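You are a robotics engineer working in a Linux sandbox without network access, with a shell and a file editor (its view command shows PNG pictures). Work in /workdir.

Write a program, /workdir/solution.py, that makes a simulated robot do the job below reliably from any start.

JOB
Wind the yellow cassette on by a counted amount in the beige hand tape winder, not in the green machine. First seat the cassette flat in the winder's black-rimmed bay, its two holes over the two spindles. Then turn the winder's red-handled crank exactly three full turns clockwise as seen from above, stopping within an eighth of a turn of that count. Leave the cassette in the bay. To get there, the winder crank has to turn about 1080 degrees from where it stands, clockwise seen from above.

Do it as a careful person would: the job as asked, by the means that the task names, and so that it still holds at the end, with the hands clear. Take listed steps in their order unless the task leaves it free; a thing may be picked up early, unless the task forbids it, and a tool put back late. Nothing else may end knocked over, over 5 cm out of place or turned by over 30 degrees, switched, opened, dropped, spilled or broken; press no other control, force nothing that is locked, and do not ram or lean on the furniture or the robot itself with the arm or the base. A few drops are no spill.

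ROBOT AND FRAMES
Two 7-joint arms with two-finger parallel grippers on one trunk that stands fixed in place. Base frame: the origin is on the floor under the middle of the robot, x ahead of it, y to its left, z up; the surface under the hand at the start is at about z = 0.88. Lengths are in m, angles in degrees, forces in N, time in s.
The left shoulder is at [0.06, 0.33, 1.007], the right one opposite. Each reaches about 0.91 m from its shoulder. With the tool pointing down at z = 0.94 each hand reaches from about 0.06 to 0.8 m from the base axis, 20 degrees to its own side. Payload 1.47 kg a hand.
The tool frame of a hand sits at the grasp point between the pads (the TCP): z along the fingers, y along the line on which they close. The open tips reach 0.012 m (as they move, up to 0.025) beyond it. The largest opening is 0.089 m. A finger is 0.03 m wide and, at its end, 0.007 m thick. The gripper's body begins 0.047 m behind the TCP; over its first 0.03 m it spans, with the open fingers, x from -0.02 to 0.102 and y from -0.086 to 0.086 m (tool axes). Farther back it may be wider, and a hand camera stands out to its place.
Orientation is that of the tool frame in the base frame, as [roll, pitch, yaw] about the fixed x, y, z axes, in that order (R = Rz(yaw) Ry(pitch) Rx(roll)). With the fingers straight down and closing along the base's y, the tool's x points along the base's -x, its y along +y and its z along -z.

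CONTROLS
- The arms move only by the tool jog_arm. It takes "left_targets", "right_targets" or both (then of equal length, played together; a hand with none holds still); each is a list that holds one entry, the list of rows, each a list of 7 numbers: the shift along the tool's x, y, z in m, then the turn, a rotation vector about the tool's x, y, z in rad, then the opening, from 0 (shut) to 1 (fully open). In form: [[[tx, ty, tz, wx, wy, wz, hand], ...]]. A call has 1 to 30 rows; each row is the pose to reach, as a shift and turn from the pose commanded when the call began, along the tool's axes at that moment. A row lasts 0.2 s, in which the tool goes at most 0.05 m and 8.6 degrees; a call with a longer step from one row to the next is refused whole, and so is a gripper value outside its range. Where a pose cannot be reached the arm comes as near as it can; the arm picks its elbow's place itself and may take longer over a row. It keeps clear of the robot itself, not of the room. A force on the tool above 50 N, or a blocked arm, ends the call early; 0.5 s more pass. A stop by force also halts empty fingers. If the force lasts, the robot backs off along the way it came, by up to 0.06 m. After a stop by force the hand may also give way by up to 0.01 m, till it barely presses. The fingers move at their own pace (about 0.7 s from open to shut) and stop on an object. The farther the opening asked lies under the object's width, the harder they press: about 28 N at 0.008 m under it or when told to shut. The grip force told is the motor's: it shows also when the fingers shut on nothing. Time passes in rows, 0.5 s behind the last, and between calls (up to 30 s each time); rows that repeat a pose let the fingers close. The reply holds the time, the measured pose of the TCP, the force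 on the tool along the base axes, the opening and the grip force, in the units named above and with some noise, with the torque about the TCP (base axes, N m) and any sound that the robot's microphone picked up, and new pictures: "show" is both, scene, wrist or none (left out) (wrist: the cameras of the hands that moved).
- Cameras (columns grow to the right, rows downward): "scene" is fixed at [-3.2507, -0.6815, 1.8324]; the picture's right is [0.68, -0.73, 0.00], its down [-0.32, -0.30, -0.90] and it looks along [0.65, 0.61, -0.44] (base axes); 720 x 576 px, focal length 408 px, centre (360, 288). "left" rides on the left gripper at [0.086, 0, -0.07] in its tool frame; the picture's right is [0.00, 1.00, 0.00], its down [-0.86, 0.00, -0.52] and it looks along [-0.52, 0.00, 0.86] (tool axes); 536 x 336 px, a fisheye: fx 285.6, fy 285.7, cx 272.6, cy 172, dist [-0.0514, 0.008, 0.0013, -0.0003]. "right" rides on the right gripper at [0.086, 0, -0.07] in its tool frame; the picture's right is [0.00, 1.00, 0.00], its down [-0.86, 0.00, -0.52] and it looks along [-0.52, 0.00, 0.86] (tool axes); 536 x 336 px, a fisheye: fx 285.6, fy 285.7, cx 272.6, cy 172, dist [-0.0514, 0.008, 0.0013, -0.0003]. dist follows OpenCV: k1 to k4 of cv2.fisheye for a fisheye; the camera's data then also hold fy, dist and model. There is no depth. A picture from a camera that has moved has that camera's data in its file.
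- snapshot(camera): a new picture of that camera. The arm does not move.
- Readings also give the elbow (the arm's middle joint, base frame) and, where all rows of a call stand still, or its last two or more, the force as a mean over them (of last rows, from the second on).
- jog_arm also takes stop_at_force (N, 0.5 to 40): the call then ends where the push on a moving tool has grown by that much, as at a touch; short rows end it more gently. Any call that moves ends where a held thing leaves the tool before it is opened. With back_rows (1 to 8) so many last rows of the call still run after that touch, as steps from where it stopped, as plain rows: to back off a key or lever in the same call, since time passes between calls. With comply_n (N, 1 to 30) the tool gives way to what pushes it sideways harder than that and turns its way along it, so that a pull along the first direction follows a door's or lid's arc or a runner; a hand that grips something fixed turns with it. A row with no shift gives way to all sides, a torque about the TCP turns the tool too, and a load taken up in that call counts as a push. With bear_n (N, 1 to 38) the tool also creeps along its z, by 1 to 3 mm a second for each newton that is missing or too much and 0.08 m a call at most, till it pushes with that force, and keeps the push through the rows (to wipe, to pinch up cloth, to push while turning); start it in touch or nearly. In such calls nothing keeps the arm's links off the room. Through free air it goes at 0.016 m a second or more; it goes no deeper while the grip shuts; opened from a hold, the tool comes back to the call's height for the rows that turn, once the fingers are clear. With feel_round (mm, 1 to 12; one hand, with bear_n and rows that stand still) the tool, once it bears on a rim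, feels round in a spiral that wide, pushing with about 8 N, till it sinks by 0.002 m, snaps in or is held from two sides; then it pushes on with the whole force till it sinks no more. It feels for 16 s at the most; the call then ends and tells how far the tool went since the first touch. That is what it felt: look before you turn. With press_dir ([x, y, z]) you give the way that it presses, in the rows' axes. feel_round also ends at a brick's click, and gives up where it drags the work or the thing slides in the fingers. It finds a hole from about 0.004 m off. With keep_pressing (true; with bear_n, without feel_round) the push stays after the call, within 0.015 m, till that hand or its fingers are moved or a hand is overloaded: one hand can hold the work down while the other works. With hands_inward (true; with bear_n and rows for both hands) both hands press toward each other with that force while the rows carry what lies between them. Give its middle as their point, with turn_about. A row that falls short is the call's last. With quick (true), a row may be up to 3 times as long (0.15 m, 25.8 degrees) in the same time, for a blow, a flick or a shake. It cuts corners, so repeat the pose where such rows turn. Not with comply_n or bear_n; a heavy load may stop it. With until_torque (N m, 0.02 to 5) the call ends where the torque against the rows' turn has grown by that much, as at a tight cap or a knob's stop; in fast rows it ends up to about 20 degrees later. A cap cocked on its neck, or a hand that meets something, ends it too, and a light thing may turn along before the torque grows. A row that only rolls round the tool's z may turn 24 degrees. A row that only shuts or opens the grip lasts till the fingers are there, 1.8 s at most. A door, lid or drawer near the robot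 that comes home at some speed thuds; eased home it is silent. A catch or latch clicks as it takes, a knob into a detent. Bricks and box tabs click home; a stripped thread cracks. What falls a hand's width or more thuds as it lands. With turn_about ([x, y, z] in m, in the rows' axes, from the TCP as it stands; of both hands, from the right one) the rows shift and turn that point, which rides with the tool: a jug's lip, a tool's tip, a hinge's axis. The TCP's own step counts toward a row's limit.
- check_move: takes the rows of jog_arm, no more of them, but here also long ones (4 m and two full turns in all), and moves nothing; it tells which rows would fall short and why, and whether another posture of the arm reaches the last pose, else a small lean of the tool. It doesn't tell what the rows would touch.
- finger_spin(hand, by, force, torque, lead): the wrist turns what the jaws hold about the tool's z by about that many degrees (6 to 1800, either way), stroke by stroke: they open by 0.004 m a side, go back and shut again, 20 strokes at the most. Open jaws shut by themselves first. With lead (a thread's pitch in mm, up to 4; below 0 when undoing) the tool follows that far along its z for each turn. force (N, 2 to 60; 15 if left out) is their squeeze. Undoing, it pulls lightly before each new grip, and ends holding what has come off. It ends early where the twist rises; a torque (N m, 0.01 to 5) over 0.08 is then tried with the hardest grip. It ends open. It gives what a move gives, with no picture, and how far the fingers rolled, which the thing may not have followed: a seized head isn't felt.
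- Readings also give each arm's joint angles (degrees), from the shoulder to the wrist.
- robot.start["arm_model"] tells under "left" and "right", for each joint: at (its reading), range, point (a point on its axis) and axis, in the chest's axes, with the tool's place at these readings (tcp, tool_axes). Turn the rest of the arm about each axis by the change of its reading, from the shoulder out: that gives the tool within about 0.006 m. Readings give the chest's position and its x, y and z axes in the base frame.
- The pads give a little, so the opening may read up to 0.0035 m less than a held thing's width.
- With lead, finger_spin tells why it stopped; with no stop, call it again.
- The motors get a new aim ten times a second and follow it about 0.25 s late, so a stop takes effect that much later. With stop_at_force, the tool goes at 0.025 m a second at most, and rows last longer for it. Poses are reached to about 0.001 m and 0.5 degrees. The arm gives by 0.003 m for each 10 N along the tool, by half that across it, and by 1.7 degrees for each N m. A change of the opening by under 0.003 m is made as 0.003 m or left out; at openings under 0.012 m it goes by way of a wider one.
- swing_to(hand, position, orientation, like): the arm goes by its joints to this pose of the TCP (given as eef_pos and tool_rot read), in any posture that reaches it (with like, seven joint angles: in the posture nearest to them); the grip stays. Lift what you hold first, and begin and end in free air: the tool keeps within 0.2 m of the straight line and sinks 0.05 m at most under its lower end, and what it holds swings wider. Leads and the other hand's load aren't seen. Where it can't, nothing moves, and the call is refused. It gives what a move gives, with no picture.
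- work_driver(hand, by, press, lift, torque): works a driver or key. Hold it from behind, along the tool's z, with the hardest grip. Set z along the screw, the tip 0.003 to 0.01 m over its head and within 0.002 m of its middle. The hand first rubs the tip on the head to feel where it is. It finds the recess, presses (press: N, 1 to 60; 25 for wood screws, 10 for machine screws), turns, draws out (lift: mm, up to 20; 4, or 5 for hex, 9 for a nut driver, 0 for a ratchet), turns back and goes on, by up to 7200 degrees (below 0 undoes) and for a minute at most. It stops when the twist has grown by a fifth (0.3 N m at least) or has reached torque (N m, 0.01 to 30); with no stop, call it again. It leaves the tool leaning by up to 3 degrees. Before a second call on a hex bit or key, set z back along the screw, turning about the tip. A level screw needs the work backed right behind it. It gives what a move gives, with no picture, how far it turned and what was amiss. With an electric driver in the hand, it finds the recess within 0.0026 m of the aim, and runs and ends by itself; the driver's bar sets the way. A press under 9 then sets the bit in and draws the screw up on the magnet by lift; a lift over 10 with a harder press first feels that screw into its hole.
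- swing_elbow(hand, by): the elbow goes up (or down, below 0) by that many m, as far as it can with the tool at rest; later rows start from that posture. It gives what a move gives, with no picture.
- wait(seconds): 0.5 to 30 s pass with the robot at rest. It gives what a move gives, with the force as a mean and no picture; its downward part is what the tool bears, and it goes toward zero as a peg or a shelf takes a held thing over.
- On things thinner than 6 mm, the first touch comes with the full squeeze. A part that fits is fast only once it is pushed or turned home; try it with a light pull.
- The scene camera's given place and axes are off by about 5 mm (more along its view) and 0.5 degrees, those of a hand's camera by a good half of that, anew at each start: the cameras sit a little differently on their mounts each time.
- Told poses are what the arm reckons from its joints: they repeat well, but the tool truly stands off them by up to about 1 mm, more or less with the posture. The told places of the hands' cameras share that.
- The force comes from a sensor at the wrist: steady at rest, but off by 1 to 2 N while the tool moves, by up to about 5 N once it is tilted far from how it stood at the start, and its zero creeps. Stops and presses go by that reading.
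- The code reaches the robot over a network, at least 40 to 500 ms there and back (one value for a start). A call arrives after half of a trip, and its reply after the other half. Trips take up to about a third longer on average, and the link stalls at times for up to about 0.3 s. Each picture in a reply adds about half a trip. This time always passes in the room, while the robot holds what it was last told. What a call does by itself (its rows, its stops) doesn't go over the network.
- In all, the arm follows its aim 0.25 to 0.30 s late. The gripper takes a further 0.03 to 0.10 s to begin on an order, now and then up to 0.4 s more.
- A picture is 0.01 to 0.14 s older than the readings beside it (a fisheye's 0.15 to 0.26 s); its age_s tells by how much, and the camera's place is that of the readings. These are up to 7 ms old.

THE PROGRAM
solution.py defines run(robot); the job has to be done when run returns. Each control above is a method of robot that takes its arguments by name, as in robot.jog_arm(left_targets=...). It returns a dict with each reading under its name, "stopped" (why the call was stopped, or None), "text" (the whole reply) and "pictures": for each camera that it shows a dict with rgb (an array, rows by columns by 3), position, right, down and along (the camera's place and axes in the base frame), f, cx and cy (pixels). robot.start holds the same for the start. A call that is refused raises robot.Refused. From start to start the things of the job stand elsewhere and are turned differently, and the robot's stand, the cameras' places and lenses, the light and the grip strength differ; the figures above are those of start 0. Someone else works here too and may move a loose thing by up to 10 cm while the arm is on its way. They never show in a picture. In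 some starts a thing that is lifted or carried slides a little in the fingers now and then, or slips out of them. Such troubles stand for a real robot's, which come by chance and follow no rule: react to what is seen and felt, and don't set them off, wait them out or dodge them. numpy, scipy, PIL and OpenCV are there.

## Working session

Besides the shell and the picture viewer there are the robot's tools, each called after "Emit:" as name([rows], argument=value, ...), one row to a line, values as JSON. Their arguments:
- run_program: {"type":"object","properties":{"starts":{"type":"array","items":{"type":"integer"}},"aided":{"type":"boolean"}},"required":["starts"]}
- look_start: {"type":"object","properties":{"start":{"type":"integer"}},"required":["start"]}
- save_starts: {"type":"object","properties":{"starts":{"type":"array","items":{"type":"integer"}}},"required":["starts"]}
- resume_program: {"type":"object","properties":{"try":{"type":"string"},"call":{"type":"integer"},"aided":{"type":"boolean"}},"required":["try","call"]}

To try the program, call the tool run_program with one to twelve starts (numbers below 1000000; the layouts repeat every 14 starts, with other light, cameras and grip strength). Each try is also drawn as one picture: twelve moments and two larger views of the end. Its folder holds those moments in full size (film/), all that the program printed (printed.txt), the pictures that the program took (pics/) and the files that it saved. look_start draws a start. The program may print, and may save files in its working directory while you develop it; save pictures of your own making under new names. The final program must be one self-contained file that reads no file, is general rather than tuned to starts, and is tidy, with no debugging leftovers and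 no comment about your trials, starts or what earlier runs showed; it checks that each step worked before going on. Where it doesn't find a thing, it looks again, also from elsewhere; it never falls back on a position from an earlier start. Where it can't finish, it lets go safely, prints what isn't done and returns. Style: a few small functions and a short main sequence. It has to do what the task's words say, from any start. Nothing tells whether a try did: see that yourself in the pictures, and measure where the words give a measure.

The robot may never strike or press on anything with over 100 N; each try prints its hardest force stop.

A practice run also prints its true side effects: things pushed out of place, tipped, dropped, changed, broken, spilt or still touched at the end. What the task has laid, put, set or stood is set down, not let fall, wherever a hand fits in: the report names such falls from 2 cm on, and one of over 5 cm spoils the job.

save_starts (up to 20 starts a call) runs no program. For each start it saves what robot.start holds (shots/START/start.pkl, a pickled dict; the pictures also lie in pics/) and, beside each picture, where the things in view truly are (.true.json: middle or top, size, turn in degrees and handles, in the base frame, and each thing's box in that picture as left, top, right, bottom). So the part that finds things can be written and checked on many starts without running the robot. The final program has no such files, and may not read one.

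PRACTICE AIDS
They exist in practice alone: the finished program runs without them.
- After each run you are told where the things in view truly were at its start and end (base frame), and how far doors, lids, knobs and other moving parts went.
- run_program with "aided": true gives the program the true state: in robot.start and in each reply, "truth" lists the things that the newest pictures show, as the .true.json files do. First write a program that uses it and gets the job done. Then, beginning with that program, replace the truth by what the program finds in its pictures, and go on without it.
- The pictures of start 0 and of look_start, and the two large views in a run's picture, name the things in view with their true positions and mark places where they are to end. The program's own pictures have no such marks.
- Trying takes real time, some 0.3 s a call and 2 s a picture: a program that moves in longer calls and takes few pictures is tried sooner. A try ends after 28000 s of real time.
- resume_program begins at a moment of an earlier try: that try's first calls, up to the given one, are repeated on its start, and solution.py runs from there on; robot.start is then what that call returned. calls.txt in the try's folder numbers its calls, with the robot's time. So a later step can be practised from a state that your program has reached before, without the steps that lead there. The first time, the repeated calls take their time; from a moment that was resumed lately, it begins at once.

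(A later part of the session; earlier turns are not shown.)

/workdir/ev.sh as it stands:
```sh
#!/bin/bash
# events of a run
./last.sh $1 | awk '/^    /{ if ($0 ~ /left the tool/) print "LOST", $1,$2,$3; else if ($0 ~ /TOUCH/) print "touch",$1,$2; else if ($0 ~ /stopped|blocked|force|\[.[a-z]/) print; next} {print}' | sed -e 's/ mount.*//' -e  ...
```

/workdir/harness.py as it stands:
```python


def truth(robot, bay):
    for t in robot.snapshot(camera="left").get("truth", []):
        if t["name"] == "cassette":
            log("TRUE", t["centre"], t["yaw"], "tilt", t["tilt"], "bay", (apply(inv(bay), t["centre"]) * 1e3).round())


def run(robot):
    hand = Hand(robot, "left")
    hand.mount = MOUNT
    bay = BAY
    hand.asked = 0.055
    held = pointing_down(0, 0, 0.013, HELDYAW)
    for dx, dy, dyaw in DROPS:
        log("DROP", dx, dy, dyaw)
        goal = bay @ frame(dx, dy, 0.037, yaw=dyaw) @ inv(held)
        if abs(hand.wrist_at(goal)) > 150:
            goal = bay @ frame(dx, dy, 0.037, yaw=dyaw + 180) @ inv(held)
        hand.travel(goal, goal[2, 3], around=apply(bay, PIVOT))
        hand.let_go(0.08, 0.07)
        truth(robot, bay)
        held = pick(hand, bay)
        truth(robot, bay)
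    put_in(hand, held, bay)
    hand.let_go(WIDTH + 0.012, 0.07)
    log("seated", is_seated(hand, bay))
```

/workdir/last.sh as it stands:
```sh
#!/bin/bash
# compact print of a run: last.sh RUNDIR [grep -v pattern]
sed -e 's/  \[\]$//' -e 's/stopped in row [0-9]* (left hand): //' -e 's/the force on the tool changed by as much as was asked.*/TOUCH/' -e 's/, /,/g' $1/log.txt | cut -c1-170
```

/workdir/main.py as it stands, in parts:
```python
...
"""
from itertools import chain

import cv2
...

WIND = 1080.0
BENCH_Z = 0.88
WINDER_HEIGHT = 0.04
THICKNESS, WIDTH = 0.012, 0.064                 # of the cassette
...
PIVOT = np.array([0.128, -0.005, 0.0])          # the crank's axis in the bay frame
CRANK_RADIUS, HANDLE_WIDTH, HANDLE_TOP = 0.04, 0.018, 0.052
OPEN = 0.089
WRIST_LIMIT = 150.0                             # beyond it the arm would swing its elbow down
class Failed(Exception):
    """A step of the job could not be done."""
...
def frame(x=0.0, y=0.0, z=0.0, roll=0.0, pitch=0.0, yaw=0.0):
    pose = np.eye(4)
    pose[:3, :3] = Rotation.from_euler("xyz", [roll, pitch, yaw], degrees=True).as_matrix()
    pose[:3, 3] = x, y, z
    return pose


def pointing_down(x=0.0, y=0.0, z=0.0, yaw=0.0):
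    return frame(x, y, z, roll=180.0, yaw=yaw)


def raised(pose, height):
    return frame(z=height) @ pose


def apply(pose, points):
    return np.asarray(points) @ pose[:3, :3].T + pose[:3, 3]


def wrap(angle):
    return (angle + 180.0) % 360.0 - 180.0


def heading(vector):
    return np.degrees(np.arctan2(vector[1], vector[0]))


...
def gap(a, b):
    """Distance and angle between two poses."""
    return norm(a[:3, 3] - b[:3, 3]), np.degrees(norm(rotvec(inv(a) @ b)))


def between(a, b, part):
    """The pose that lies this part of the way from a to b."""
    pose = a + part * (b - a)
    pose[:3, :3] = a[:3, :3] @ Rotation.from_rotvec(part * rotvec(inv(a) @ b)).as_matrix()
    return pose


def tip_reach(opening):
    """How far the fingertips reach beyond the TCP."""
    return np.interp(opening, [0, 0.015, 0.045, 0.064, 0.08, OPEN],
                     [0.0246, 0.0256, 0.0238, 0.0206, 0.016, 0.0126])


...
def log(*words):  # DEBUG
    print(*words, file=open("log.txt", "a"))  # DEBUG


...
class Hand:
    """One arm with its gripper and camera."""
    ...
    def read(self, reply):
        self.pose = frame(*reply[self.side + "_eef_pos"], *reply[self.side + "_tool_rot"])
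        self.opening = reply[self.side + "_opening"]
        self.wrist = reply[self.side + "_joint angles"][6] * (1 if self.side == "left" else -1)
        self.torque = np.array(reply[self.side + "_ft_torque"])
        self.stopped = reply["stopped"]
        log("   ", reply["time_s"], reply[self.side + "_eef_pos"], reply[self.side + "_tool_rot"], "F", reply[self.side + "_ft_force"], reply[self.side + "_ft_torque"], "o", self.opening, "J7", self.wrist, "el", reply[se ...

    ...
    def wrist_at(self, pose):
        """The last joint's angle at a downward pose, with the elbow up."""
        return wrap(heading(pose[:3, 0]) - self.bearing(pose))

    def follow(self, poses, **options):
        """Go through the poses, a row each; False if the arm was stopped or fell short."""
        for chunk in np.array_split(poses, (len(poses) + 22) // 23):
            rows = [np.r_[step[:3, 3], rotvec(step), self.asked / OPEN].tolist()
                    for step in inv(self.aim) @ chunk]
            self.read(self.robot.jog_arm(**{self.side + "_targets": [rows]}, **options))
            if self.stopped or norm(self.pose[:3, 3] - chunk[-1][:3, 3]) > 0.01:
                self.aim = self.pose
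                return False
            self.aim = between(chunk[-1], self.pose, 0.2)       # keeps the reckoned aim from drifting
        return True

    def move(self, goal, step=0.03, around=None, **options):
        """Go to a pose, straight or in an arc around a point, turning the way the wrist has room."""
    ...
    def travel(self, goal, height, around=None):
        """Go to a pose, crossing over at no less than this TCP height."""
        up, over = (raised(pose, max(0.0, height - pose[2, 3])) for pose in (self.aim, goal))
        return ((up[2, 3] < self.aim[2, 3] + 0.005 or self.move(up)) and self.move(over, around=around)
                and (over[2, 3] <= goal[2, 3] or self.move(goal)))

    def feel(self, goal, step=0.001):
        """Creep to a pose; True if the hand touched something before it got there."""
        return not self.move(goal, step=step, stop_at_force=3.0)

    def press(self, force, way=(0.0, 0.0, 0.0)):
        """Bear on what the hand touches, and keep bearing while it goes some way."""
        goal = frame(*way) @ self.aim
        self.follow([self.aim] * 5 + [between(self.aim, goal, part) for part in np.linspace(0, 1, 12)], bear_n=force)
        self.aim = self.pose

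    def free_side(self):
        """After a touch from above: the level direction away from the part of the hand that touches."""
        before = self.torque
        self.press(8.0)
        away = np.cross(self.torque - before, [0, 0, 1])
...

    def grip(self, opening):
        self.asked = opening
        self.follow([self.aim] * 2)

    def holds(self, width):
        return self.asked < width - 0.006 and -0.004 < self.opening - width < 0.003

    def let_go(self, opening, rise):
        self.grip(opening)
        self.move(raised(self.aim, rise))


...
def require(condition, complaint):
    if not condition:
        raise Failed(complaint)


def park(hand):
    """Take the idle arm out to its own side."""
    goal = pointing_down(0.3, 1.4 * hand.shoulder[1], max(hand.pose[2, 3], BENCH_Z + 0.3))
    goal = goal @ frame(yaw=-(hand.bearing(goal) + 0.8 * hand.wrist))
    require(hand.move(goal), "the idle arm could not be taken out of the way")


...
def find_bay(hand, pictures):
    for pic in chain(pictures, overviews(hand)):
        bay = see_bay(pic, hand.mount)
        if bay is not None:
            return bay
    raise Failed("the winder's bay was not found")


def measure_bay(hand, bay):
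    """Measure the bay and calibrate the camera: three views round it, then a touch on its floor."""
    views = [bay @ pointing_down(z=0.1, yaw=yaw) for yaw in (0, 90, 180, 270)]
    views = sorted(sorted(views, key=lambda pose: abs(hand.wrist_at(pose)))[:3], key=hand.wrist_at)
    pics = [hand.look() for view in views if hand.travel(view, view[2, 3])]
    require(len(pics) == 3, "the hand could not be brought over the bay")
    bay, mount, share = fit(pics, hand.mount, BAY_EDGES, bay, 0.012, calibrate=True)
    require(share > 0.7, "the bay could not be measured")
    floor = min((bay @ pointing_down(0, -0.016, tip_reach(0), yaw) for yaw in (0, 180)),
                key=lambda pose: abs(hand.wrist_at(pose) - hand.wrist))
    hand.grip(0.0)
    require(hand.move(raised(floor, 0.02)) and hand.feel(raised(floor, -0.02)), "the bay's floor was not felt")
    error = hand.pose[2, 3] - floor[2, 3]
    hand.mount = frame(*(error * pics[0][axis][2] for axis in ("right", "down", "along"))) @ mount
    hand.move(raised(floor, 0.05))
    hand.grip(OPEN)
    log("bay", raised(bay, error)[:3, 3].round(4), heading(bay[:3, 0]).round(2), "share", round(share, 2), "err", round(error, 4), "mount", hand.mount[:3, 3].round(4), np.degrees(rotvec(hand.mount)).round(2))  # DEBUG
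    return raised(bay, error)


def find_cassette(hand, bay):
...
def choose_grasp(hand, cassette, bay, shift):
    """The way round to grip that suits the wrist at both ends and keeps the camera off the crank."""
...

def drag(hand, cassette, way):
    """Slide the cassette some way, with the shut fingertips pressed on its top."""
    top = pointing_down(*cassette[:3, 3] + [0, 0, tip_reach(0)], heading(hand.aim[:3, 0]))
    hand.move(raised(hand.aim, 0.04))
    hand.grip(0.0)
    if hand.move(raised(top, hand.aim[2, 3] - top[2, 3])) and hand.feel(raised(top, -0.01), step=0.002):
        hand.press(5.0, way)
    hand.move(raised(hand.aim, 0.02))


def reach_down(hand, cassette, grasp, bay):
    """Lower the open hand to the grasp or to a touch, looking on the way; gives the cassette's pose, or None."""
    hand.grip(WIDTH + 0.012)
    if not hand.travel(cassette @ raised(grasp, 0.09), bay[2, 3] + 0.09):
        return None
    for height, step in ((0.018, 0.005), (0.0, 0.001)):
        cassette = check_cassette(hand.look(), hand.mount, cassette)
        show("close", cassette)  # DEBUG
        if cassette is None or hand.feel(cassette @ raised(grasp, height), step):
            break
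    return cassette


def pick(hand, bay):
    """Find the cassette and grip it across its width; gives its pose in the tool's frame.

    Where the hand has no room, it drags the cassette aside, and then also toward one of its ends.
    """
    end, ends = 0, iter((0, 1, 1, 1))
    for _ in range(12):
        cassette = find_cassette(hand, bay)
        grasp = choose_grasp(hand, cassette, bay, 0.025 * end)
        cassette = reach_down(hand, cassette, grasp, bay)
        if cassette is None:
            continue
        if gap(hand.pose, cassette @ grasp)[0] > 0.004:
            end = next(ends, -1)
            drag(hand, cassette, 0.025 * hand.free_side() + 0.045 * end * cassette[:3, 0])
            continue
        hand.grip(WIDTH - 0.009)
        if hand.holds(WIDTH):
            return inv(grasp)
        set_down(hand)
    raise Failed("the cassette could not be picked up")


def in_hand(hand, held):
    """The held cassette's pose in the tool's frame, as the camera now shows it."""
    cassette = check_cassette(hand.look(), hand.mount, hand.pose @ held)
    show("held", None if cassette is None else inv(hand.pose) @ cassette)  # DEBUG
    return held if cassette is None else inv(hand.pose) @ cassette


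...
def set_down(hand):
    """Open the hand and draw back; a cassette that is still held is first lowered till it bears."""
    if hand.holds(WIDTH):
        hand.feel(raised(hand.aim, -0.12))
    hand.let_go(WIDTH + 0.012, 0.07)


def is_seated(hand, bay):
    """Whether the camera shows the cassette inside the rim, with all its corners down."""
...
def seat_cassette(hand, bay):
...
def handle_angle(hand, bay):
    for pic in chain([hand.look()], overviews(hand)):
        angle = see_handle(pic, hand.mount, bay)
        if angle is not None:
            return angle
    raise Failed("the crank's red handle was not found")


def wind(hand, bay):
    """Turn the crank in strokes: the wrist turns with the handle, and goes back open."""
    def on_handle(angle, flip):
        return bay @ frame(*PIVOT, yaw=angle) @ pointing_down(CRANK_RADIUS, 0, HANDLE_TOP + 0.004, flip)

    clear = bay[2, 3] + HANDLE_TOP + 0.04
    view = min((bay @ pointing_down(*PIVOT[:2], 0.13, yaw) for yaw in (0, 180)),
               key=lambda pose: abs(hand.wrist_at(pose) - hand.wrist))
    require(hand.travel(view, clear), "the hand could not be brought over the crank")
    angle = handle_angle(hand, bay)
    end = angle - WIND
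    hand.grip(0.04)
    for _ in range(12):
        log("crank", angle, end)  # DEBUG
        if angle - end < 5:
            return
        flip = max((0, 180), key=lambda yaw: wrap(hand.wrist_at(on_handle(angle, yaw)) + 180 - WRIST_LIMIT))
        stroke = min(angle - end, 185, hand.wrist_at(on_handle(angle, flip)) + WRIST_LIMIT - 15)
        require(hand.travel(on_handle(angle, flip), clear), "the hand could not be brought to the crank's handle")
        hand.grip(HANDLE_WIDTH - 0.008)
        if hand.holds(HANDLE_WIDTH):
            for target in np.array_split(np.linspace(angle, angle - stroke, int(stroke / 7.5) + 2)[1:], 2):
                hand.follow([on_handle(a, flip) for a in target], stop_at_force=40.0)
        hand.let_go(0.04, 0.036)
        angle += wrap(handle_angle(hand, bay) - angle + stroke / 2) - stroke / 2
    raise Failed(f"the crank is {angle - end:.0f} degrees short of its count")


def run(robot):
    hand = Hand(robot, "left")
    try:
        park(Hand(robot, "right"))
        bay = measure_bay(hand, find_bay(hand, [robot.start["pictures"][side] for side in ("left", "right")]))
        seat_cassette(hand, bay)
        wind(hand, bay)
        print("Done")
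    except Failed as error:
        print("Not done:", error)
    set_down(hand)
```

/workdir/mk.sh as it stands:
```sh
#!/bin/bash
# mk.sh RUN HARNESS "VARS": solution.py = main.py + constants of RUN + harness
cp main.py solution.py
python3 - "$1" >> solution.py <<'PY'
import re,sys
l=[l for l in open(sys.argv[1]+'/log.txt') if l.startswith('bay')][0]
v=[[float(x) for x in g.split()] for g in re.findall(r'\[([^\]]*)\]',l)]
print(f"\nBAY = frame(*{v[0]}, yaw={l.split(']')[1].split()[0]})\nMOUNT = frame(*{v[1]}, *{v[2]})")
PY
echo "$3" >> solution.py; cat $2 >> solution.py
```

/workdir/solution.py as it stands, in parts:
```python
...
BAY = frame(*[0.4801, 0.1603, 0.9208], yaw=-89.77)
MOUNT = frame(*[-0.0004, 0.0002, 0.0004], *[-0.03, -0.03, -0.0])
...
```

```bash
cd /workdir && python3 - <<'EOF'
s=open('main.py').read()
def rep(a,b):
    global s
    assert s.count(a)==1,(a,s.count(a))
    s=s.replace(a,b)
rep('from itertools import chain\n','from itertools import chain, cycle\n')
old=s[s.index('    def press('):s.index('    def grip(self')]
rep(old,'''    def press(self, force, way=(0.0, 0.0, 0.0)):
        """Bear on what the hand touches while it goes some way, then draw back; gives the torque felt."""
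        unloaded, goal = self.torque, frame(*way) @ self.aim
        self.follow([between(self.aim, goal, part) for part in np.linspace(-0.5, 1, 15).clip(0)], bear_n=force)
        torque = self.torque - unloaded
        self.move(raised(self.aim, 0.04))
        self.aim = self.pose
        return torque

''')
old=s[s.index('def drag('):s.index('def reach_down(')]
rep(old,'''def make_room(hand, cassette, distance):
    """After a touch: feel which side is blocked, and drag the cassette away from it by its top."""
    away = np.cross(hand.press(8.0), [0, 0, 1])
    top = pointing_down(*cassette[:3, 3] + [0, 0, tip_reach(0)], heading(hand.aim[:3, 0]))
    hand.grip(0.0)
    if hand.move(raised(top, hand.aim[2, 3] - top[2, 3])) and hand.feel(raised(top, -0.01), step=0.002):
        hand.press(5.0, distance * away / (norm(away) + 0.01))


''')
old=s[s.index('def pick('):s.index('def in_hand(')]
rep(old,'''def pick(hand, bay):
    """Find the cassette and grip it across its width; gives its pose in the tool's frame."""
    shift, shifts = 0.0, cycle((0.0, 0.025, -0.025))
    for _ in range(12):
        cassette = find_cassette(hand, bay)
        grasp = choose_grasp(hand, cassette, bay, shift)
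        cassette = reach_down(hand, cassette, grasp, bay)
        if cassette is None:
            continue
        short = gap(hand.pose, cassette @ grasp)[0]
        if hand.stopped and short > 0.002:
            make_room(hand, cassette, min(0.013 + 0.6 * short, 0.032))
            shift = next(shifts)
            continue
        hand.grip(WIDTH - 0.009)
        if hand.holds(WIDTH):
            return inv(grasp)
        set_down(hand)
    raise Failed("the cassette could not be picked up")


''')
open('main.py','w').write(s)
EOF
./mk.sh runs/010_start12 harness.py "HELDYAW=0; DROPS=[(0.066,-0.112,0)]"
```

```text
(no output)
```

Emit:
resume_program(try="runs/010_start12", call=53, aided=true)

```text
start 12: the program ran to its end; ended at 137 s after 19 calls; force stops 0; side effects: none; picture: runs/024_start12/film.png
truly, at the start (base frame, m): cassette middle [0.329, 0.367, 0.886], turned -15.0 degrees; winder bay top [0.48, 0.16, 0.92], turned -90.0 degrees; winder crank middle [0.475, 0.005, 0.945], turned to 0.0 degrees (shut 0.0, open 360.0); cassette middle [0.3, 0.093, 0.886], turned 90.0 degrees; badge blank middle [0.3, 0.47, 0.882], turned -90.0 degrees; badge blank middle [0.39, 0.47, 0.882], turned -90.0 degrees; polisher lid middle [0.457, -0.29, 0.94], turned to -0.0 degrees (shut 0.0, open 100.0); polisher drive hub middle [0.47, -0.29, 0.927], turned to 0.0 degrees (shut 0.0, open 360.0); badge blank middle [0.48, 0.47, 0.882], turned -90.0 degrees
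truly, at the end (base frame, m): cassette middle [0.284, 0.335, 0.886], turned -28.0 degrees; winder bay top [0.48, 0.16, 0.92], turned -90.0 degrees; winder crank middle [0.475, 0.005, 0.945], turned to 0.0 degrees (shut 0.0, open 360.0); badge blank middle [0.3, 0.47, 0.882], turned -90.0 degrees; badge blank middle [0.39, 0.47, 0.882], turned -90.0 degrees; cassette middle [0.3, 0.093, 0.886], turned 90.0 degrees; polisher crank middle [0.47, -0.464, 0.95], turned to 0.0 degrees (shut 0.0, open 360.0); badge blank middle [0.48, 0.47, 0.882], turned -90.0 degrees; polisher lid middle [0.457, -0.29, 0.94], turned to -0.0 degrees (shut 0.0, open 100.0); polisher drive hub middle [0.47, -0.29, 0.927], turned to 0.0 degrees (shut 0.0, open 360.0)
truly, parts that move: winder crank turns from 0 (shut) to 360 (open) degrees: 0 at the start, 0 to 0 on the way, 0 at the end; polisher lid turns from 0 (shut) to 100 (open) degrees: -0 at the start, -0 to -0 on the way, -0 at the end; polisher drive hub turns from 0 (shut) to 360 (open) degrees: 0 at the start, 0 to 0 on the way, 0 at the end; polisher crank turns from 0 (shut) to 360 (open) degrees: 0 at the start, 0 to 0 on the way, 0 at the end; badge press ram slides from 0 (shut) to 78 (open) mm: -0 at the start, -0 to -0 on the way, -0 at the end
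```

```bash
cd /workdir && ./ev.sh $(ls -d runs/* | tail -1)
```

```text
LOST 104.5 [0.332,0.3122,0.9704] [-179.9,0.1,-29.8]
DROP 0.066 -0.112 0
TRUE [0.28,0.33,0.886] -29.0 tilt 0 bay [-171. -199.  -35.]
TRUE [0.3,0.093,0.886] 90.0 tilt 0 bay [  67. -180.  -35.]
found [279.6,327.4,893.2],[-0.2,0.1,-28.3]
close [281.1,329.7,893.3],[-0.5,-0.4,-28.3]
close [281.1,329.5,893.0],[-0.3,-0.3,-28.3]
TRUE [0.28,0.33,0.886] -28.0 tilt 0 bay [-171. -199.  -35.]
TRUE [0.3,0.093,0.886] 90.0 tilt 0 bay [  67. -180.  -35.]
LOST 133.9 [0.2808,0.3289,0.9708] [179.8,-0.6,-28.2]
seated? None
seated False
```

```bash
cd /workdir && cat > harness.py <<'EOF'


def truth(robot, bay):
    for t in robot.snapshot(camera="left").get("truth", []):
        if t["name"] == "cassette":
            log("TRUE", t["centre"], t["yaw"], "tilt", t["tilt"], "bay", (apply(inv(bay), t["centre"]) * 1e3).round())


def run(robot):
    hand = Hand(robot, "left")
    hand.mount = MOUNT
    bay = BAY
    for dx, dy, dyaw in DROPS:
        while True:
            held = pick(hand, bay)
            goal = bay @ frame(dx, dy, 0.037, yaw=dyaw) @ inv(held)
            if abs(hand.wrist_at(goal)) > 150:
                goal = bay @ frame(dx, dy, 0.037, yaw=dyaw + 180) @ inv(held)
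            if hand.travel(goal, goal[2, 3], around=apply(bay, PIVOT)):
                break
            set_down(hand)
        log("DROP", dx, dy, dyaw)
        hand.let_go(0.08, 0.07)
        truth(robot, bay)
    seat_cassette(hand, bay)
    truth(robot, bay)
EOF
./mk.sh runs/010_start12 harness.py "DROPS=[(0.066,-0.112,0)]"
```

```text
(no output)
```

Emit:
resume_program(try="runs/010_start12", call=40, aided=true)

```text
start 12: the program ran to its end; ended at 308 s after 105 calls; force stops 0; side effects: none; picture: runs/025_start12/film.png
truly, at the start (base frame, m): cassette middle [0.329, 0.367, 0.886], turned -15.0 degrees; winder bay top [0.48, 0.16, 0.92], turned -90.0 degrees; winder crank middle [0.475, 0.005, 0.945], turned to 0.0 degrees (shut 0.0, open 360.0); cassette middle [0.3, 0.093, 0.886], turned 90.0 degrees; badge blank middle [0.3, 0.47, 0.882], turned -90.0 degrees; badge blank middle [0.39, 0.47, 0.882], turned -90.0 degrees; polisher lid middle [0.457, -0.29, 0.94], turned to -0.0 degrees (shut 0.0, open 100.0); polisher drive hub middle [0.47, -0.29, 0.927], turned to 0.0 degrees (shut 0.0, open 360.0); badge blank middle [0.48, 0.47, 0.882], turned -90.0 degrees
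truly, at the end (base frame, m): cassette middle [0.481, 0.16, 0.926], turned -90.0 degrees; winder bay top [0.48, 0.16, 0.92], turned -90.0 degrees; winder crank middle [0.475, 0.005, 0.945], turned to 0.0 degrees (shut 0.0, open 360.0); cassette middle [0.263, 0.094, 0.886], turned 89.0 degrees; polisher crank middle [0.47, -0.464, 0.95], turned to 0.0 degrees (shut 0.0, open 360.0); polisher lid middle [0.457, -0.29, 0.94], turned to -0.0 degrees (shut 0.0, open 100.0); badge blank middle [0.48, 0.47, 0.882], turned -90.0 degrees; badge blank middle [0.39, 0.47, 0.882], turned -90.0 degrees; polisher drive hub middle [0.47, -0.29, 0.927], turned to 0.0 degrees (shut 0.0, open 360.0); badge blank middle [0.3, 0.47, 0.882], turned -90.0 degrees
truly, parts that move: winder crank turns from 0 (shut) to 360 (open) degrees: 0 at the start, 0 to 0 on the way, 0 at the end; polisher lid turns from 0 (shut) to 100 (open) degrees: -0 at the start, -0 to -0 on the way, -0 at the end; polisher drive hub turns from 0 (shut) to 360 (open) degrees: 0 at the start, 0 to 0 on the way, 0 at the end; polisher crank turns from 0 (shut) to 360 (open) degrees: 0 at the start, 0 to 0 on the way, 0 at the end; badge press ram slides from 0 (shut) to 78 (open) mm: -0 at the start, -0 to -0 on the way, -0 at the end; badge press lever turns from 0 (shut) to 60 (open) degrees: -0 at the start, -0 to -0 on the way, -0 at the end; winder spindle turns from 0 (shut) to 360 (open) degrees: 0 at the start, 0 to 0 on the way, 0 at the end
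```

```bash
cd /workdir && ./ev.sh $(ls -d runs/* | tail -1)
```

```text
found [258.0,354.2,891.9],[-0.1,0.3,-15.6]
close [258.0,354.2,892.9],[-0.3,-0.3,-15.7]
close [257.9,354.0,892.7],[-0.2,-0.1,-15.8]
DROP 0.066 -0.112 0
TRUE [0.37,0.096,0.886] -91.0 tilt 0 bay [  64. -110.  -35.]
TRUE [0.3,0.093,0.886] 90.0 tilt 0 bay [  67. -180.  -35.]
found [370.3,95.4,892.7],[-0.4,0.6,-90.8]
close [369.9,96.3,893.2],[0.1,-0.0,-90.7]
touch 131.4 [0.3705,0.0964,0.9375]
touch 146.7 [0.3701,0.0959,0.9172]
found [339.6,92.3,892.9],[0.4,-0.8,-90.8]
close [339.9,90.7,893.5],[-0.1,-0.1,-90.7]
close [339.8,90.7,893.0],[-0.2,-0.0,-90.8]
touch 176.3 [0.3405,0.091,0.9097]
touch 188.3 [0.3405,0.0906,0.9172]
found [354.7,87.8,892.4],[-0.6,0.7,-90.7]
close [354.2,87.1,893.2],[-0.0,-0.0,-90.8]
touch 208.3 [0.3545,0.0619,0.9305]
touch 223.1 [0.3545,0.087,0.9172]
found [327.6,88.3,892.8],[0.7,0.4,-91.0]
close [327.6,88.2,893.5],[-0.6,-0.4,-90.9]
close [327.3,88.2,893.1],[-0.1,0.1,-90.9]
touch 248.2 [0.3282,0.1129,0.9094]
touch 260.2 [0.3274,0.0881,0.9172]
found [342.0,86.2,893.0],[-0.3,-0.2,-90.8]
close [341.6,87.4,893.6],[-0.5,0.3,-90.8]
close [341.9,86.9,892.8],[-0.3,0.0,-90.9]
held [-0.4,-0.7,12.3],[180.0,0.2,179.8]
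touch 302.4 [0.4809,0.1602,0.9486]
down [0.5,0.1,3.5],[0.1,-0.0,-0.1]
touch 303.9 [0.4811,0.16,0.9484]
seated? [0.5,0.4,0.5],[-0.1,0.2,-0.3]
TRUE [0.481,0.16,0.926] -90.0 tilt 0 bay [0. 1. 5.]
TRUE [0.263,0.094,0.886] 89.0 tilt 0 bay [  65. -217.  -35.]
```

```bash
cd /workdir && python3 - <<'EOF'
s=open('main.py').read()
def rep(a,b):
    global s
    assert s.count(a)==1,(a,s.count(a))
    s=s.replace(a,b)
rep('min(0.013 + 0.6 * short, 0.032)','min(0.012 + 0.75 * short, 0.036)')
rep('''    def follow(self, poses, **options):''','''    def nearest(self, pose):
        """The downward pose or the same turned half round, whichever the wrist is nearer to."""
        return min((pose, pose @ frame(yaw=180)), key=lambda option: abs(self.wrist_at(option) - self.wrist))

    def follow(self, poses, **options):''')
rep('''    floor = min((bay @ pointing_down(0, -0.016, tip_reach(0), yaw) for yaw in (0, 180)),
                key=lambda pose: abs(hand.wrist_at(pose) - hand.wrist))
''','''    floor = hand.nearest(bay @ pointing_down(0, -0.016, tip_reach(0)))
''')
old=s[s.index('def wind('):]
rep(old,'''def wind(hand, bay):
    """Turn the crank in strokes: the wrist turns with the handle, and goes back open."""
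    def on_handle(angle, flip):
        return bay @ frame(*PIVOT, yaw=angle) @ pointing_down(CRANK_RADIUS, 0, HANDLE_TOP + 0.004, flip)

    clear = bay[2, 3] + HANDLE_TOP + 0.04
    require(hand.travel(hand.nearest(bay @ pointing_down(*PIVOT[:2], 0.13)), clear),
            "the hand could not be brought over the crank")
    angle = handle_angle(hand, bay)
    end = angle - WIND
    hand.grip(0.04)
    for _ in range(15):
        log("crank", angle, end)  # DEBUG
        if angle - end < 5:
            break
        flip = max((0, 180), key=lambda yaw: wrap(hand.wrist_at(on_handle(angle, yaw)) + 180 - WRIST_LIMIT))
        stroke = min(angle - end, 185, hand.wrist_at(on_handle(angle, flip)) + WRIST_LIMIT - 15)
        require(hand.travel(on_handle(angle, flip), clear), "the hand could not be brought to the crank's handle")
        hand.grip(HANDLE_WIDTH - 0.008)
        if hand.holds(HANDLE_WIDTH):
            angles = np.linspace(angle, angle - stroke, int(stroke / 7.5) + 2)[1:]
            hand.follow([on_handle(a, flip) for a in angles], stop_at_force=40.0)
        hand.let_go(0.04, 0.036)
        angle += wrap(handle_angle(hand, bay) - angle + stroke / 2) - stroke / 2
    require(abs(angle - end) < TOLERANCE, f"the crank has turned {WIND + end - angle:.0f} of {WIND:.0f} degrees")


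def check_bay(hand, bay):
    hand.grip(OPEN)
    hand.travel(hand.nearest(bay @ pointing_down(z=0.1)), bay[2, 3] + 0.1)
    require(is_seated(hand, bay), "the cassette is no longer seen seated in the bay")


def run(robot):
    hand = Hand(robot, "left")
    try:
        park(Hand(robot, "right"))
        bay = measure_bay(hand, find_bay(hand, [robot.start["pictures"][side] for side in ("left", "right")]))
        seat_cassette(hand, bay)
        wind(hand, bay)
        check_bay(hand, bay)
        print("Done: the cassette is seated and wound on by three turns.")
    except (Failed, robot.Refused) as error:
        set_down(hand)
        print("Not done:", error)
''')
rep('WIND = 1080.0\n','WIND, TOLERANCE = 1080.0, 45.0\n')
open('main.py','w').write(s)
EOF
cp main.py solution.py && python3 -c "import solution"
```

```text
(no output)
```

Emit:
run_program(starts=[3,4,5,6,9,10,11,13])

```text
start 3: the program ran to its end; ended at 175 s after 92 calls; force stops 0; side effects: none; picture: runs/026_start3/film.png
truly, at the start (base frame, m): cassette middle [0.295, 0.238, 0.886], turned 170.0 degrees; winder bay top [0.48, 0.16, 0.92], turned -90.0 degrees; drive duplicator middle [-2.798, 0.602, 0.891], turned -114.0 degrees; winder crank middle [0.475, 0.005, 0.945], turned to 0.0 degrees (shut 0.0, open 360.0); cassette middle [0.3, 0.093, 0.886], turned 90.0 degrees; polisher lid middle [0.457, -0.29, 0.94], turned to -0.0 degrees (shut 0.0, open 100.0); polisher drive hub middle [0.47, -0.29, 0.927], turned to 0.0 degrees (shut 0.0, open 360.0); badge blank middle [0.39, 0.47, 0.882], turned -90.0 degrees; badge blank middle [0.3, 0.47, 0.882], turned -90.0 degrees; badge blank middle [0.48, 0.47, 0.882], turned -90.0 degrees; polisher crank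 middle [0.47, -0.464, 0.95], turned to 0.0 degrees (shut 0.0, open 360.0)
truly, at the end (base frame, m): cassette middle [0.48, 0.159, 0.926], turned -90.0 degrees; winder bay top [0.48, 0.16, 0.92], turned -90.0 degrees; drive duplicator middle [-2.798, 0.602, 0.891], turned -114.0 degrees; winder crank middle [0.475, 0.005, 0.945], turned to 1079.7 degrees (shut 0.0, open 360.0); cassette middle [0.3, 0.093, 0.886], turned 90.0 degrees; polisher crank middle [0.47, -0.464, 0.95], turned to 0.0 degrees (shut 0.0, open 360.0); polisher lid middle [0.457, -0.29, 0.94], turned to -0.0 degrees (shut 0.0, open 100.0); badge blank middle [0.48, 0.47, 0.882], turned -90.0 degrees; badge blank middle [0.39, 0.47, 0.882], turned -90.0 degrees; polisher drive hub middle [0.47, -0.29, 0.927], turned to 0.0 degrees (shut 0.0, open 360.0); badge blank middle [0.3, 0.47, 0.882], turned -90.0 degrees
truly, parts that move: winder crank turns from 0 (shut) to 360 (open) degrees: 0 at the start, 0 to 1079.7 on the way, 1079.7 at the end; polisher lid turns from 0 (shut) to 100 (open) degrees: -0 at the start, -0 to -0 on the way, -0 at the end; polisher drive hub turns from 0 (shut) to 360 (open) degrees: 0 at the start, 0 to 0 on the way, 0 at the end; polisher crank turns from 0 (shut) to 360 (open) degrees: 0 at the start, 0 to 0 on the way, 0 at the end; winder spindle turns from 0 (shut) to 360 (open) degrees: 0 at the start, 0 to 184.8 on the way, 184.8 at the end
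Done: the cassette is seated and wound on by three turns.

start 4: the program ran to its end; ended at 237 s after 116 calls; force stops 0; side effects: none; picture: runs/026_start4/film.png
truly, at the start (base frame, m): cassette middle [0.381, 0.327, 0.886], turned 82.0 degrees; winder bay top [0.48, 0.16, 0.92], turned -90.0 degrees; drive duplicator middle [-2.892, 0.554, 0.891], turned -141.0 degrees; winder crank middle [0.475, 0.005, 0.945], turned to 0.0 degrees (shut 0.0, open 360.0); cassette middle [0.3, 0.145, 0.886], turned 90.0 degrees; badge blank middle [0.39, 0.47, 0.882], turned -90.0 degrees; badge blank middle [0.48, 0.47, 0.882], turned -90.0 degrees; badge blank middle [0.3, 0.47, 0.882], turned -90.0 degrees; polisher lid middle [0.457, -0.29, 0.94], turned to -0.0 degrees (shut 0.0, open 100.0); polisher drive hub middle [0.47, -0.29, 0.927], turned to 0.0 degrees (shut 0.0, open 360.0); badge press ram middle [0.515, 0.65, 1.027], slid to -0.0 (shut 0.0, open 0.078)
truly, at the end (base frame, m): cassette middle [0.48, 0.161, 0.926], turned -90.0 degrees; winder bay top [0.48, 0.16, 0.92], turned -90.0 degrees; drive duplicator middle [-2.892, 0.554, 0.891], turned -141.0 degrees; winder crank middle [0.476, 0.005, 0.945], turned to 1077.2 degrees (shut 0.0, open 360.0); cassette middle [0.3, 0.145, 0.886], turned 90.0 degrees; polisher crank middle [0.47, -0.464, 0.95], turned to 0.0 degrees (shut 0.0, open 360.0); badge blank middle [0.48, 0.47, 0.882], turned -90.0 degrees; polisher lid middle [0.457, -0.29, 0.94], turned to -0.0 degrees (shut 0.0, open 100.0); badge blank middle [0.39, 0.47, 0.882], turned -90.0 degrees; polisher drive hub middle [0.47, -0.29, 0.927], turned to 0.0 degrees (shut 0.0, open 360.0); badge blank middle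 [0.3, 0.47, 0.882], turned -90.0 degrees
truly, parts that move: winder crank turns from 0 (shut) to 360 (open) degrees: 0 at the start, -0.6 to 1077.2 on the way, 1077.2 at the end; polisher lid turns from 0 (shut) to 100 (open) degrees: -0 at the start, -0 to -0 on the way, -0 at the end; polisher drive hub turns from 0 (shut) to 360 (open) degrees: 0 at the start, 0 to 0 on the way, 0 at the end; badge press ram slides from 0 (shut) to 78 (open) mm: -0 at the start, -0 to -0 on the way, -0 at the end; polisher crank turns from 0 (shut) to 360 (open) degrees: 0 at the start, 0 to 0 on the way, 0 at the end; winder spindle turns from 0 (shut) to 360 (open) degrees: 0 at the start, 0 to 0 on the way, 0 at the end; badge press lever turns from 0 (shut) to 60 (open) degrees: -0 at the start, -0 to -0 on the way, -0 at the end
Done: the cassette is seated and wound on by three turns.

start 5: the program ran to its end; ended at 208 s after 107 calls; force stops 0; side effects: none; picture: runs/026_start5/film.png
truly, at the start (base frame, m): cassette middle [0.354, 0.201, 0.886], turned -173.0 degrees; winder bay top [0.53, 0.11, 0.92], turned -90.0 degrees; winder crank middle [0.525, -0.045, 0.945], turned to 0.0 degrees (shut 0.0, open 360.0); cassette middle [0.35, 0.045, 0.886], turned 90.0 degrees; polisher lid middle [0.507, -0.34, 0.94], turned to -0.0 degrees (shut 0.0, open 100.0); polisher drive hub middle [0.52, -0.34, 0.927], turned to 0.0 degrees (shut 0.0, open 360.0); badge blank middle [0.35, 0.42, 0.882], turned -90.0 degrees; badge blank middle [0.44, 0.42, 0.882], turned -90.0 degrees; badge blank middle [0.53, 0.42, 0.882], turned -90.0 degrees
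truly, at the end (base frame, m): cassette middle [0.531, 0.111, 0.926], turned -90.0 degrees; winder bay top [0.53, 0.11, 0.92], turned -90.0 degrees; winder crank middle [0.525, -0.045, 0.945], turned to 1079.5 degrees (shut 0.0, open 360.0); cassette middle [0.35, 0.045, 0.886], turned 90.0 degrees; badge blank middle [0.53, 0.42, 0.882], turned -90.0 degrees; badge blank middle [0.44, 0.42, 0.882], turned -90.0 degrees; polisher crank middle [0.52, -0.514, 0.95], turned to 0.0 degrees (shut 0.0, open 360.0); polisher lid middle [0.507, -0.34, 0.94], turned to -0.0 degrees (shut 0.0, open 100.0); badge blank middle [0.35, 0.42, 0.882], turned -90.0 degrees; polisher drive hub middle [0.52, -0.34, 0.927], turned to 0.0 degrees (shut 0.0, open 360.0)
truly, parts that move: winder crank turns from 0 (shut) to 360 (open) degrees: 0 at the start, -0.1 to 1079.5 on the way, 1079.5 at the end; polisher lid turns from 0 (shut) to 100 (open) degrees: -0 at the start, -0 to -0 on the way, -0 at the end; polisher drive hub turns from 0 (shut) to 360 (open) degrees: 0 at the start, 0 to 0 on the way, 0 at the end; polisher crank turns from 0 (shut) to 360 (open) degrees: 0 at the start, 0 to 0 on the way, 0 at the end; winder spindle turns from 0 (shut) to 360 (open) degrees: 0 at the start, -0.1 to 180 on the way, 180 at the end
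Done: the cassette is seated and wound on by three turns.

start 6: the program ran to its end; ended at 192 s after 94 calls; force stops 0; side effects: none; picture: runs/026_start6/film.png
truly, at the start (base frame, m): cassette middle [0.269, 0.233, 0.886], turned -78.0 degrees; winder bay top [0.48, 0.16, 0.92], turned -90.0 degrees; drive duplicator middle [-2.797, 0.46, 0.891], turned -78.0 degrees; winder crank middle [0.475, 0.005, 0.945], turned to 0.0 degrees (shut 0.0, open 360.0); polisher lid middle [0.457, -0.29, 0.94], turned to -0.0 degrees (shut 0.0, open 100.0); cassette middle [0.3, 0.059, 0.886], turned 90.0 degrees; polisher drive hub middle [0.47, -0.29, 0.927], turned to 0.0 degrees (shut 0.0, open 360.0); badge blank middle [0.3, 0.47, 0.882], turned -90.0 degrees; badge blank middle [0.39, 0.47, 0.882], turned -90.0 degrees; polisher crank middle [0.47, -0.464, 0.95], turned to 0.0 degrees (shut 0.0, open 360.0); badge blank middle [0.48, 0.47, 0.882], turned -90.0 degrees
truly, at the end (base frame, m): cassette middle [0.48, 0.161, 0.926], turned -90.0 degrees; winder bay top [0.48, 0.16, 0.92], turned -90.0 degrees; drive duplicator middle [-2.797, 0.46, 0.891], turned -78.0 degrees; winder crank middle [0.475, 0.005, 0.945], turned to 1079.2 degrees (shut 0.0, open 360.0); cassette middle [0.3, 0.059, 0.886], turned 90.0 degrees; polisher crank middle [0.47, -0.464, 0.95], turned to 0.0 degrees (shut 0.0, open 360.0); badge blank middle [0.48, 0.47, 0.882], turned -90.0 degrees; polisher lid middle [0.457, -0.29, 0.94], turned to -0.0 degrees (shut 0.0, open 100.0); badge blank middle [0.39, 0.47, 0.882], turned -90.0 degrees; polisher drive hub middle [0.47, -0.29, 0.927], turned to 0.0 degrees (shut 0.0, open 360.0); badge blank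 middle [0.3, 0.47, 0.882], turned -90.0 degrees
truly, parts that move: winder crank turns from 0 (shut) to 360 (open) degrees: 0 at the start, -1.1 to 1079.2 on the way, 1079.2 at the end; polisher lid turns from 0 (shut) to 100 (open) degrees: -0 at the start, -0 to -0 on the way, -0 at the end; polisher drive hub turns from 0 (shut) to 360 (open) degrees: 0 at the start, 0 to 0 on the way, 0 at the end; polisher crank turns from 0 (shut) to 360 (open) degrees: 0 at the start, 0 to 0 on the way, 0 at the end; winder spindle turns from 0 (shut) to 360 (open) degrees: 0 at the start, 0 to 0 on the way, 0 at the end
Done: the cassette is seated and wound on by three turns.

start 9: the program ran to its end; ended at 210 s after 92 calls; force stops 0; side effects: none; picture: runs/026_start9/film.png
truly, at the start (base frame, m): cassette middle [0.32, 0.111, 0.886], turned 136.0 degrees; winder bay top [0.53, 0.16, 0.92], turned -90.0 degrees; winder crank middle [0.525, 0.005, 0.945], turned to 0.0 degrees (shut 0.0, open 360.0); cassette middle [0.35, -0.126, 0.886], turned 90.0 degrees; polisher lid middle [0.507, -0.29, 0.94], turned to -0.0 degrees (shut 0.0, open 100.0); polisher drive hub middle [0.52, -0.29, 0.927], turned to 0.0 degrees (shut 0.0, open 360.0); badge blank middle [0.35, 0.47, 0.882], turned -90.0 degrees; badge blank middle [0.44, 0.47, 0.882], turned -90.0 degrees; polisher crank middle [0.52, -0.464, 0.95], turned to 0.0 degrees (shut 0.0, open 360.0); badge blank middle [0.53, 0.47, 0.882], turned -90.0 degrees
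truly, at the end (base frame, m): cassette middle [0.531, 0.16, 0.926], turned -90.0 degrees; winder bay top [0.53, 0.16, 0.92], turned -90.0 degrees; winder crank middle [0.525, 0.005, 0.945], turned to 1079.0 degrees (shut 0.0, open 360.0); polisher crank middle [0.52, -0.464, 0.95], turned to 0.0 degrees (shut 0.0, open 360.0); badge blank middle [0.53, 0.47, 0.882], turned -90.0 degrees; badge blank middle [0.44, 0.47, 0.882], turned -90.0 degrees; cassette middle [0.35, -0.126, 0.886], turned 90.0 degrees; polisher lid middle [0.507, -0.29, 0.94], turned to -0.0 degrees (shut 0.0, open 100.0); badge blank middle [0.35, 0.47, 0.882], turned -90.0 degrees; polisher drive hub middle [0.52, -0.29, 0.927], turned to 0.0 degrees (shut 0.0, open 360.0)
truly, parts that move: winder crank turns from 0 (shut) to 360 (open) degrees: 0 at the start, 0 to 1079 on the way, 1079 at the end; polisher lid turns from 0 (shut) to 100 (open) degrees: -0 at the start, -0 to -0 on the way, -0 at the end; polisher drive hub turns from 0 (shut) to 360 (open) degrees: 0 at the start, 0 to 0 on the way, 0 at the end; polisher crank turns from 0 (shut) to 360 (open) degrees: 0 at the start, 0 to 0 on the way, 0 at the end; winder spindle turns from 0 (shut) to 360 (open) degrees: 0 at the start, 0 to 181.5 on the way, 181.4 at the end
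Done: the cassette is seated and wound on by three turns.

start 10: the program ran to its end; ended at 213 s after 106 calls; force stops 0; side effects: none; picture: runs/026_start10/film.png
truly, at the start (base frame, m): cassette middle [0.365, 0.346, 0.886], turned 70.0 degrees; winder bay top [0.48, 0.16, 0.92], turned -90.0 degrees; drive duplicator middle [-2.88, 0.511, 0.891], turned -93.0 degrees; winder crank middle [0.475, 0.005, 0.945], turned to 0.0 degrees (shut 0.0, open 360.0); polisher lid middle [0.457, -0.29, 0.94], turned to -0.0 degrees (shut 0.0, open 100.0); polisher drive hub middle [0.47, -0.29, 0.927], turned to 0.0 degrees (shut 0.0, open 360.0); winder spindle middle [0.483, 0.181, 0.924], turned to 0.0 degrees (shut 0.0, open 360.0); cassette middle [0.3, 0.103, 0.886], turned 90.0 degrees; polisher crank middle [0.47, -0.464, 0.95], turned to 0.0 degrees (shut 0.0, open 360.0); badge blank middle [0.39, 0.47, 0.882], turned -90.0 degrees; badge blank middle [0.3, 0.47, 0.882], turned -90.0 degrees
truly, at the end (base frame, m): cassette middle [0.481, 0.16, 0.926], turned -90.0 degrees; winder bay top [0.48, 0.16, 0.92], turned -90.0 degrees; drive duplicator middle [-2.88, 0.511, 0.891], turned -93.0 degrees; winder crank middle [0.475, 0.005, 0.945], turned to 1079.7 degrees (shut 0.0, open 360.0); cassette middle [0.3, 0.103, 0.886], turned 90.0 degrees; polisher crank middle [0.47, -0.464, 0.95], turned to 0.0 degrees (shut 0.0, open 360.0); polisher lid middle [0.457, -0.29, 0.94], turned to -0.0 degrees (shut 0.0, open 100.0); badge blank middle [0.48, 0.47, 0.882], turned -90.0 degrees; polisher drive hub middle [0.47, -0.29, 0.927], turned to 0.0 degrees (shut 0.0, open 360.0); badge blank middle [0.39, 0.47, 0.882],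 turned -90.0 degrees; badge blank middle [0.3, 0.47, 0.882], turned -90.0 degrees
truly, parts that move: winder crank turns from 0 (shut) to 360 (open) degrees: 0 at the start, -0.2 to 1079.7 on the way, 1079.7 at the end; polisher lid turns from 0 (shut) to 100 (open) degrees: -0 at the start, -0 to -0 on the way, -0 at the end; polisher drive hub turns from 0 (shut) to 360 (open) degrees: 0 at the start, 0 to 0 on the way, 0 at the end; winder spindle turns from 0 (shut) to 360 (open) degrees: 0 at the start, -0.2 to 1079.7 on the way, 1079.7 at the end; polisher crank turns from 0 (shut) to 360 (open) degrees: 0 at the start, 0 to 0 on the way, 0 at the end; badge press ram slides from 0 (shut) to 78 (open) mm: -0 at the start, -0 to -0 on the way, -0 at the end; badge press lever turns from 0 (shut) to 60 (open) degrees: -0 at the start, -0 to -0 on the way, -0 at the end
Done: the cassette is seated and wound on by three turns.

start 11: the program ran to its end; ended at 214 s after 93 calls; force stops 0; side effects: none; picture: runs/026_start11/film.png
truly, at the start (base frame, m): cassette middle [0.234, 0.139, 0.886], turned 49.0 degrees; winder bay top [0.48, 0.16, 0.92], turned -90.0 degrees; drive duplicator middle [-2.789, 0.433, 0.891], turned -90.0 degrees; winder crank middle [0.475, 0.005, 0.945], turned to 0.0 degrees (shut 0.0, open 360.0); polisher lid middle [0.457, -0.29, 0.94], turned to -0.0 degrees (shut 0.0, open 100.0); polisher drive hub middle [0.47, -0.29, 0.927], turned to 0.0 degrees (shut 0.0, open 360.0); cassette middle [0.3, 0.001, 0.886], turned 90.0 degrees; polisher crank middle [0.47, -0.464, 0.95], turned to 0.0 degrees (shut 0.0, open 360.0); badge blank middle [0.39, 0.47, 0.882], turned -90.0 degrees; badge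 blank middle [0.3, 0.47, 0.882], turned -90.0 degrees
truly, at the end (base frame, m): cassette middle [0.481, 0.161, 0.926], turned -89.0 degrees; winder bay top [0.48, 0.16, 0.92], turned -90.0 degrees; drive duplicator middle [-2.789, 0.433, 0.891], turned -90.0 degrees; winder crank middle [0.475, 0.005, 0.945], turned to 1079.7 degrees (shut 0.0, open 360.0); cassette middle [0.3, 0.001, 0.886], turned 90.0 degrees; polisher crank middle [0.47, -0.464, 0.95], turned to 0.0 degrees (shut 0.0, open 360.0); badge blank middle [0.48, 0.47, 0.882], turned -90.0 degrees; polisher lid middle [0.457, -0.29, 0.94], turned to -0.0 degrees (shut 0.0, open 100.0); badge blank middle [0.39, 0.47, 0.882], turned -90.0 degrees; polisher drive hub middle [0.47, -0.29, 0.927], turned to 0.0 degrees (shut 0.0, open 360.0); badge blank middle [0.3, 0.47, 0.882], turned -90.0 degrees
truly, parts that move: winder crank turns from 0 (shut) to 360 (open) degrees: 0 at the start, 0 to 1079.7 on the way, 1079.7 at the end; polisher lid turns from 0 (shut) to 100 (open) degrees: -0 at the start, -0 to -0 on the way, -0 at the end; polisher drive hub turns from 0 (shut) to 360 (open) degrees: 0 at the start, 0 to 0 on the way, 0 at the end; polisher crank turns from 0 (shut) to 360 (open) degrees: 0 at the start, 0 to 0 on the way, 0 at the end; winder spindle turns from 0 (shut) to 360 (open) degrees: 0 at the start, 0 to 0 on the way, 0 at the end
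Done: the cassette is seated and wound on by three turns.

start 13: the program ran to its end; ended at 242 s after 101 calls; force stops 0; side effects: none; picture: runs/026_start13/film.png
truly, at the start (base frame, m): cassette middle [0.308, 0.224, 0.886], turned -16.0 degrees; winder bay top [0.48, 0.21, 0.92], turned -90.0 degrees; drive duplicator middle [-2.86, 0.612, 0.891], turned -134.0 degrees; winder crank middle [0.475, 0.055, 0.945], turned to 0.0 degrees (shut 0.0, open 360.0); polisher lid middle [0.457, -0.24, 0.94], turned to -0.0 degrees (shut 0.0, open 100.0); winder spindle middle [0.483, 0.231, 0.924], turned to 0.0 degrees (shut 0.0, open 360.0); polisher drive hub middle [0.47, -0.24, 0.927], turned to 0.0 degrees (shut 0.0, open 360.0); cassette middle [0.3, -0.065, 0.886], turned 90.0 degrees; badge blank middle [0.39, 0.52, 0.882], turned -90.0 degrees; polisher crank middle [0.47, -0.414, 0.95], turned to 0.0 degrees (shut 0.0, open 360.0); badge blank middle [0.3, 0.52, 0.882], turned -90.0 degrees; badge blank middle [0.48, 0.52, 0.882], turned -90.0 degrees
truly, at the end (base frame, m): cassette middle [0.481, 0.211, 0.926], turned -90.0 degrees; winder bay top [0.48, 0.21, 0.92], turned -90.0 degrees; drive duplicator middle [-2.86, 0.612, 0.891], turned -134.0 degrees; winder crank middle [0.476, 0.055, 0.945], turned to 1078.9 degrees (shut 0.0, open 360.0); polisher crank middle [0.47, -0.414, 0.95], turned to 0.0 degrees (shut 0.0, open 360.0); badge blank middle [0.48, 0.52, 0.882], turned -90.0 degrees; badge blank middle [0.39, 0.52, 0.882], turned -90.0 degrees; cassette middle [0.3, -0.065, 0.886], turned 90.0 degrees; polisher lid middle [0.457, -0.24, 0.94], turned to -0.0 degrees (shut 0.0, open 100.0); polisher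 drive hub middle [0.47, -0.24, 0.927], turned to 0.0 degrees (shut 0.0, open 360.0); badge blank middle [0.3, 0.52, 0.882], turned -90.0 degrees
truly, parts that move: winder crank turns from 0 (shut) to 360 (open) degrees: 0 at the start, 0 to 1078.9 on the way, 1078.9 at the end; polisher lid turns from 0 (shut) to 100 (open) degrees: -0 at the start, -0 to -0 on the way, -0 at the end; winder spindle turns from 0 (shut) to 360 (open) degrees: 0 at the start, 0 to 1078.9 on the way, 1078.9 at the end; polisher drive hub turns from 0 (shut) to 360 (open) degrees: 0 at the start, 0 to 0 on the way, 0 at the end; polisher crank turns from 0 (shut) to 360 (open) degrees: 0 at the start, 0 to 0 on the way, 0 at the end
Done: the cassette is seated and wound on by three turns.
```

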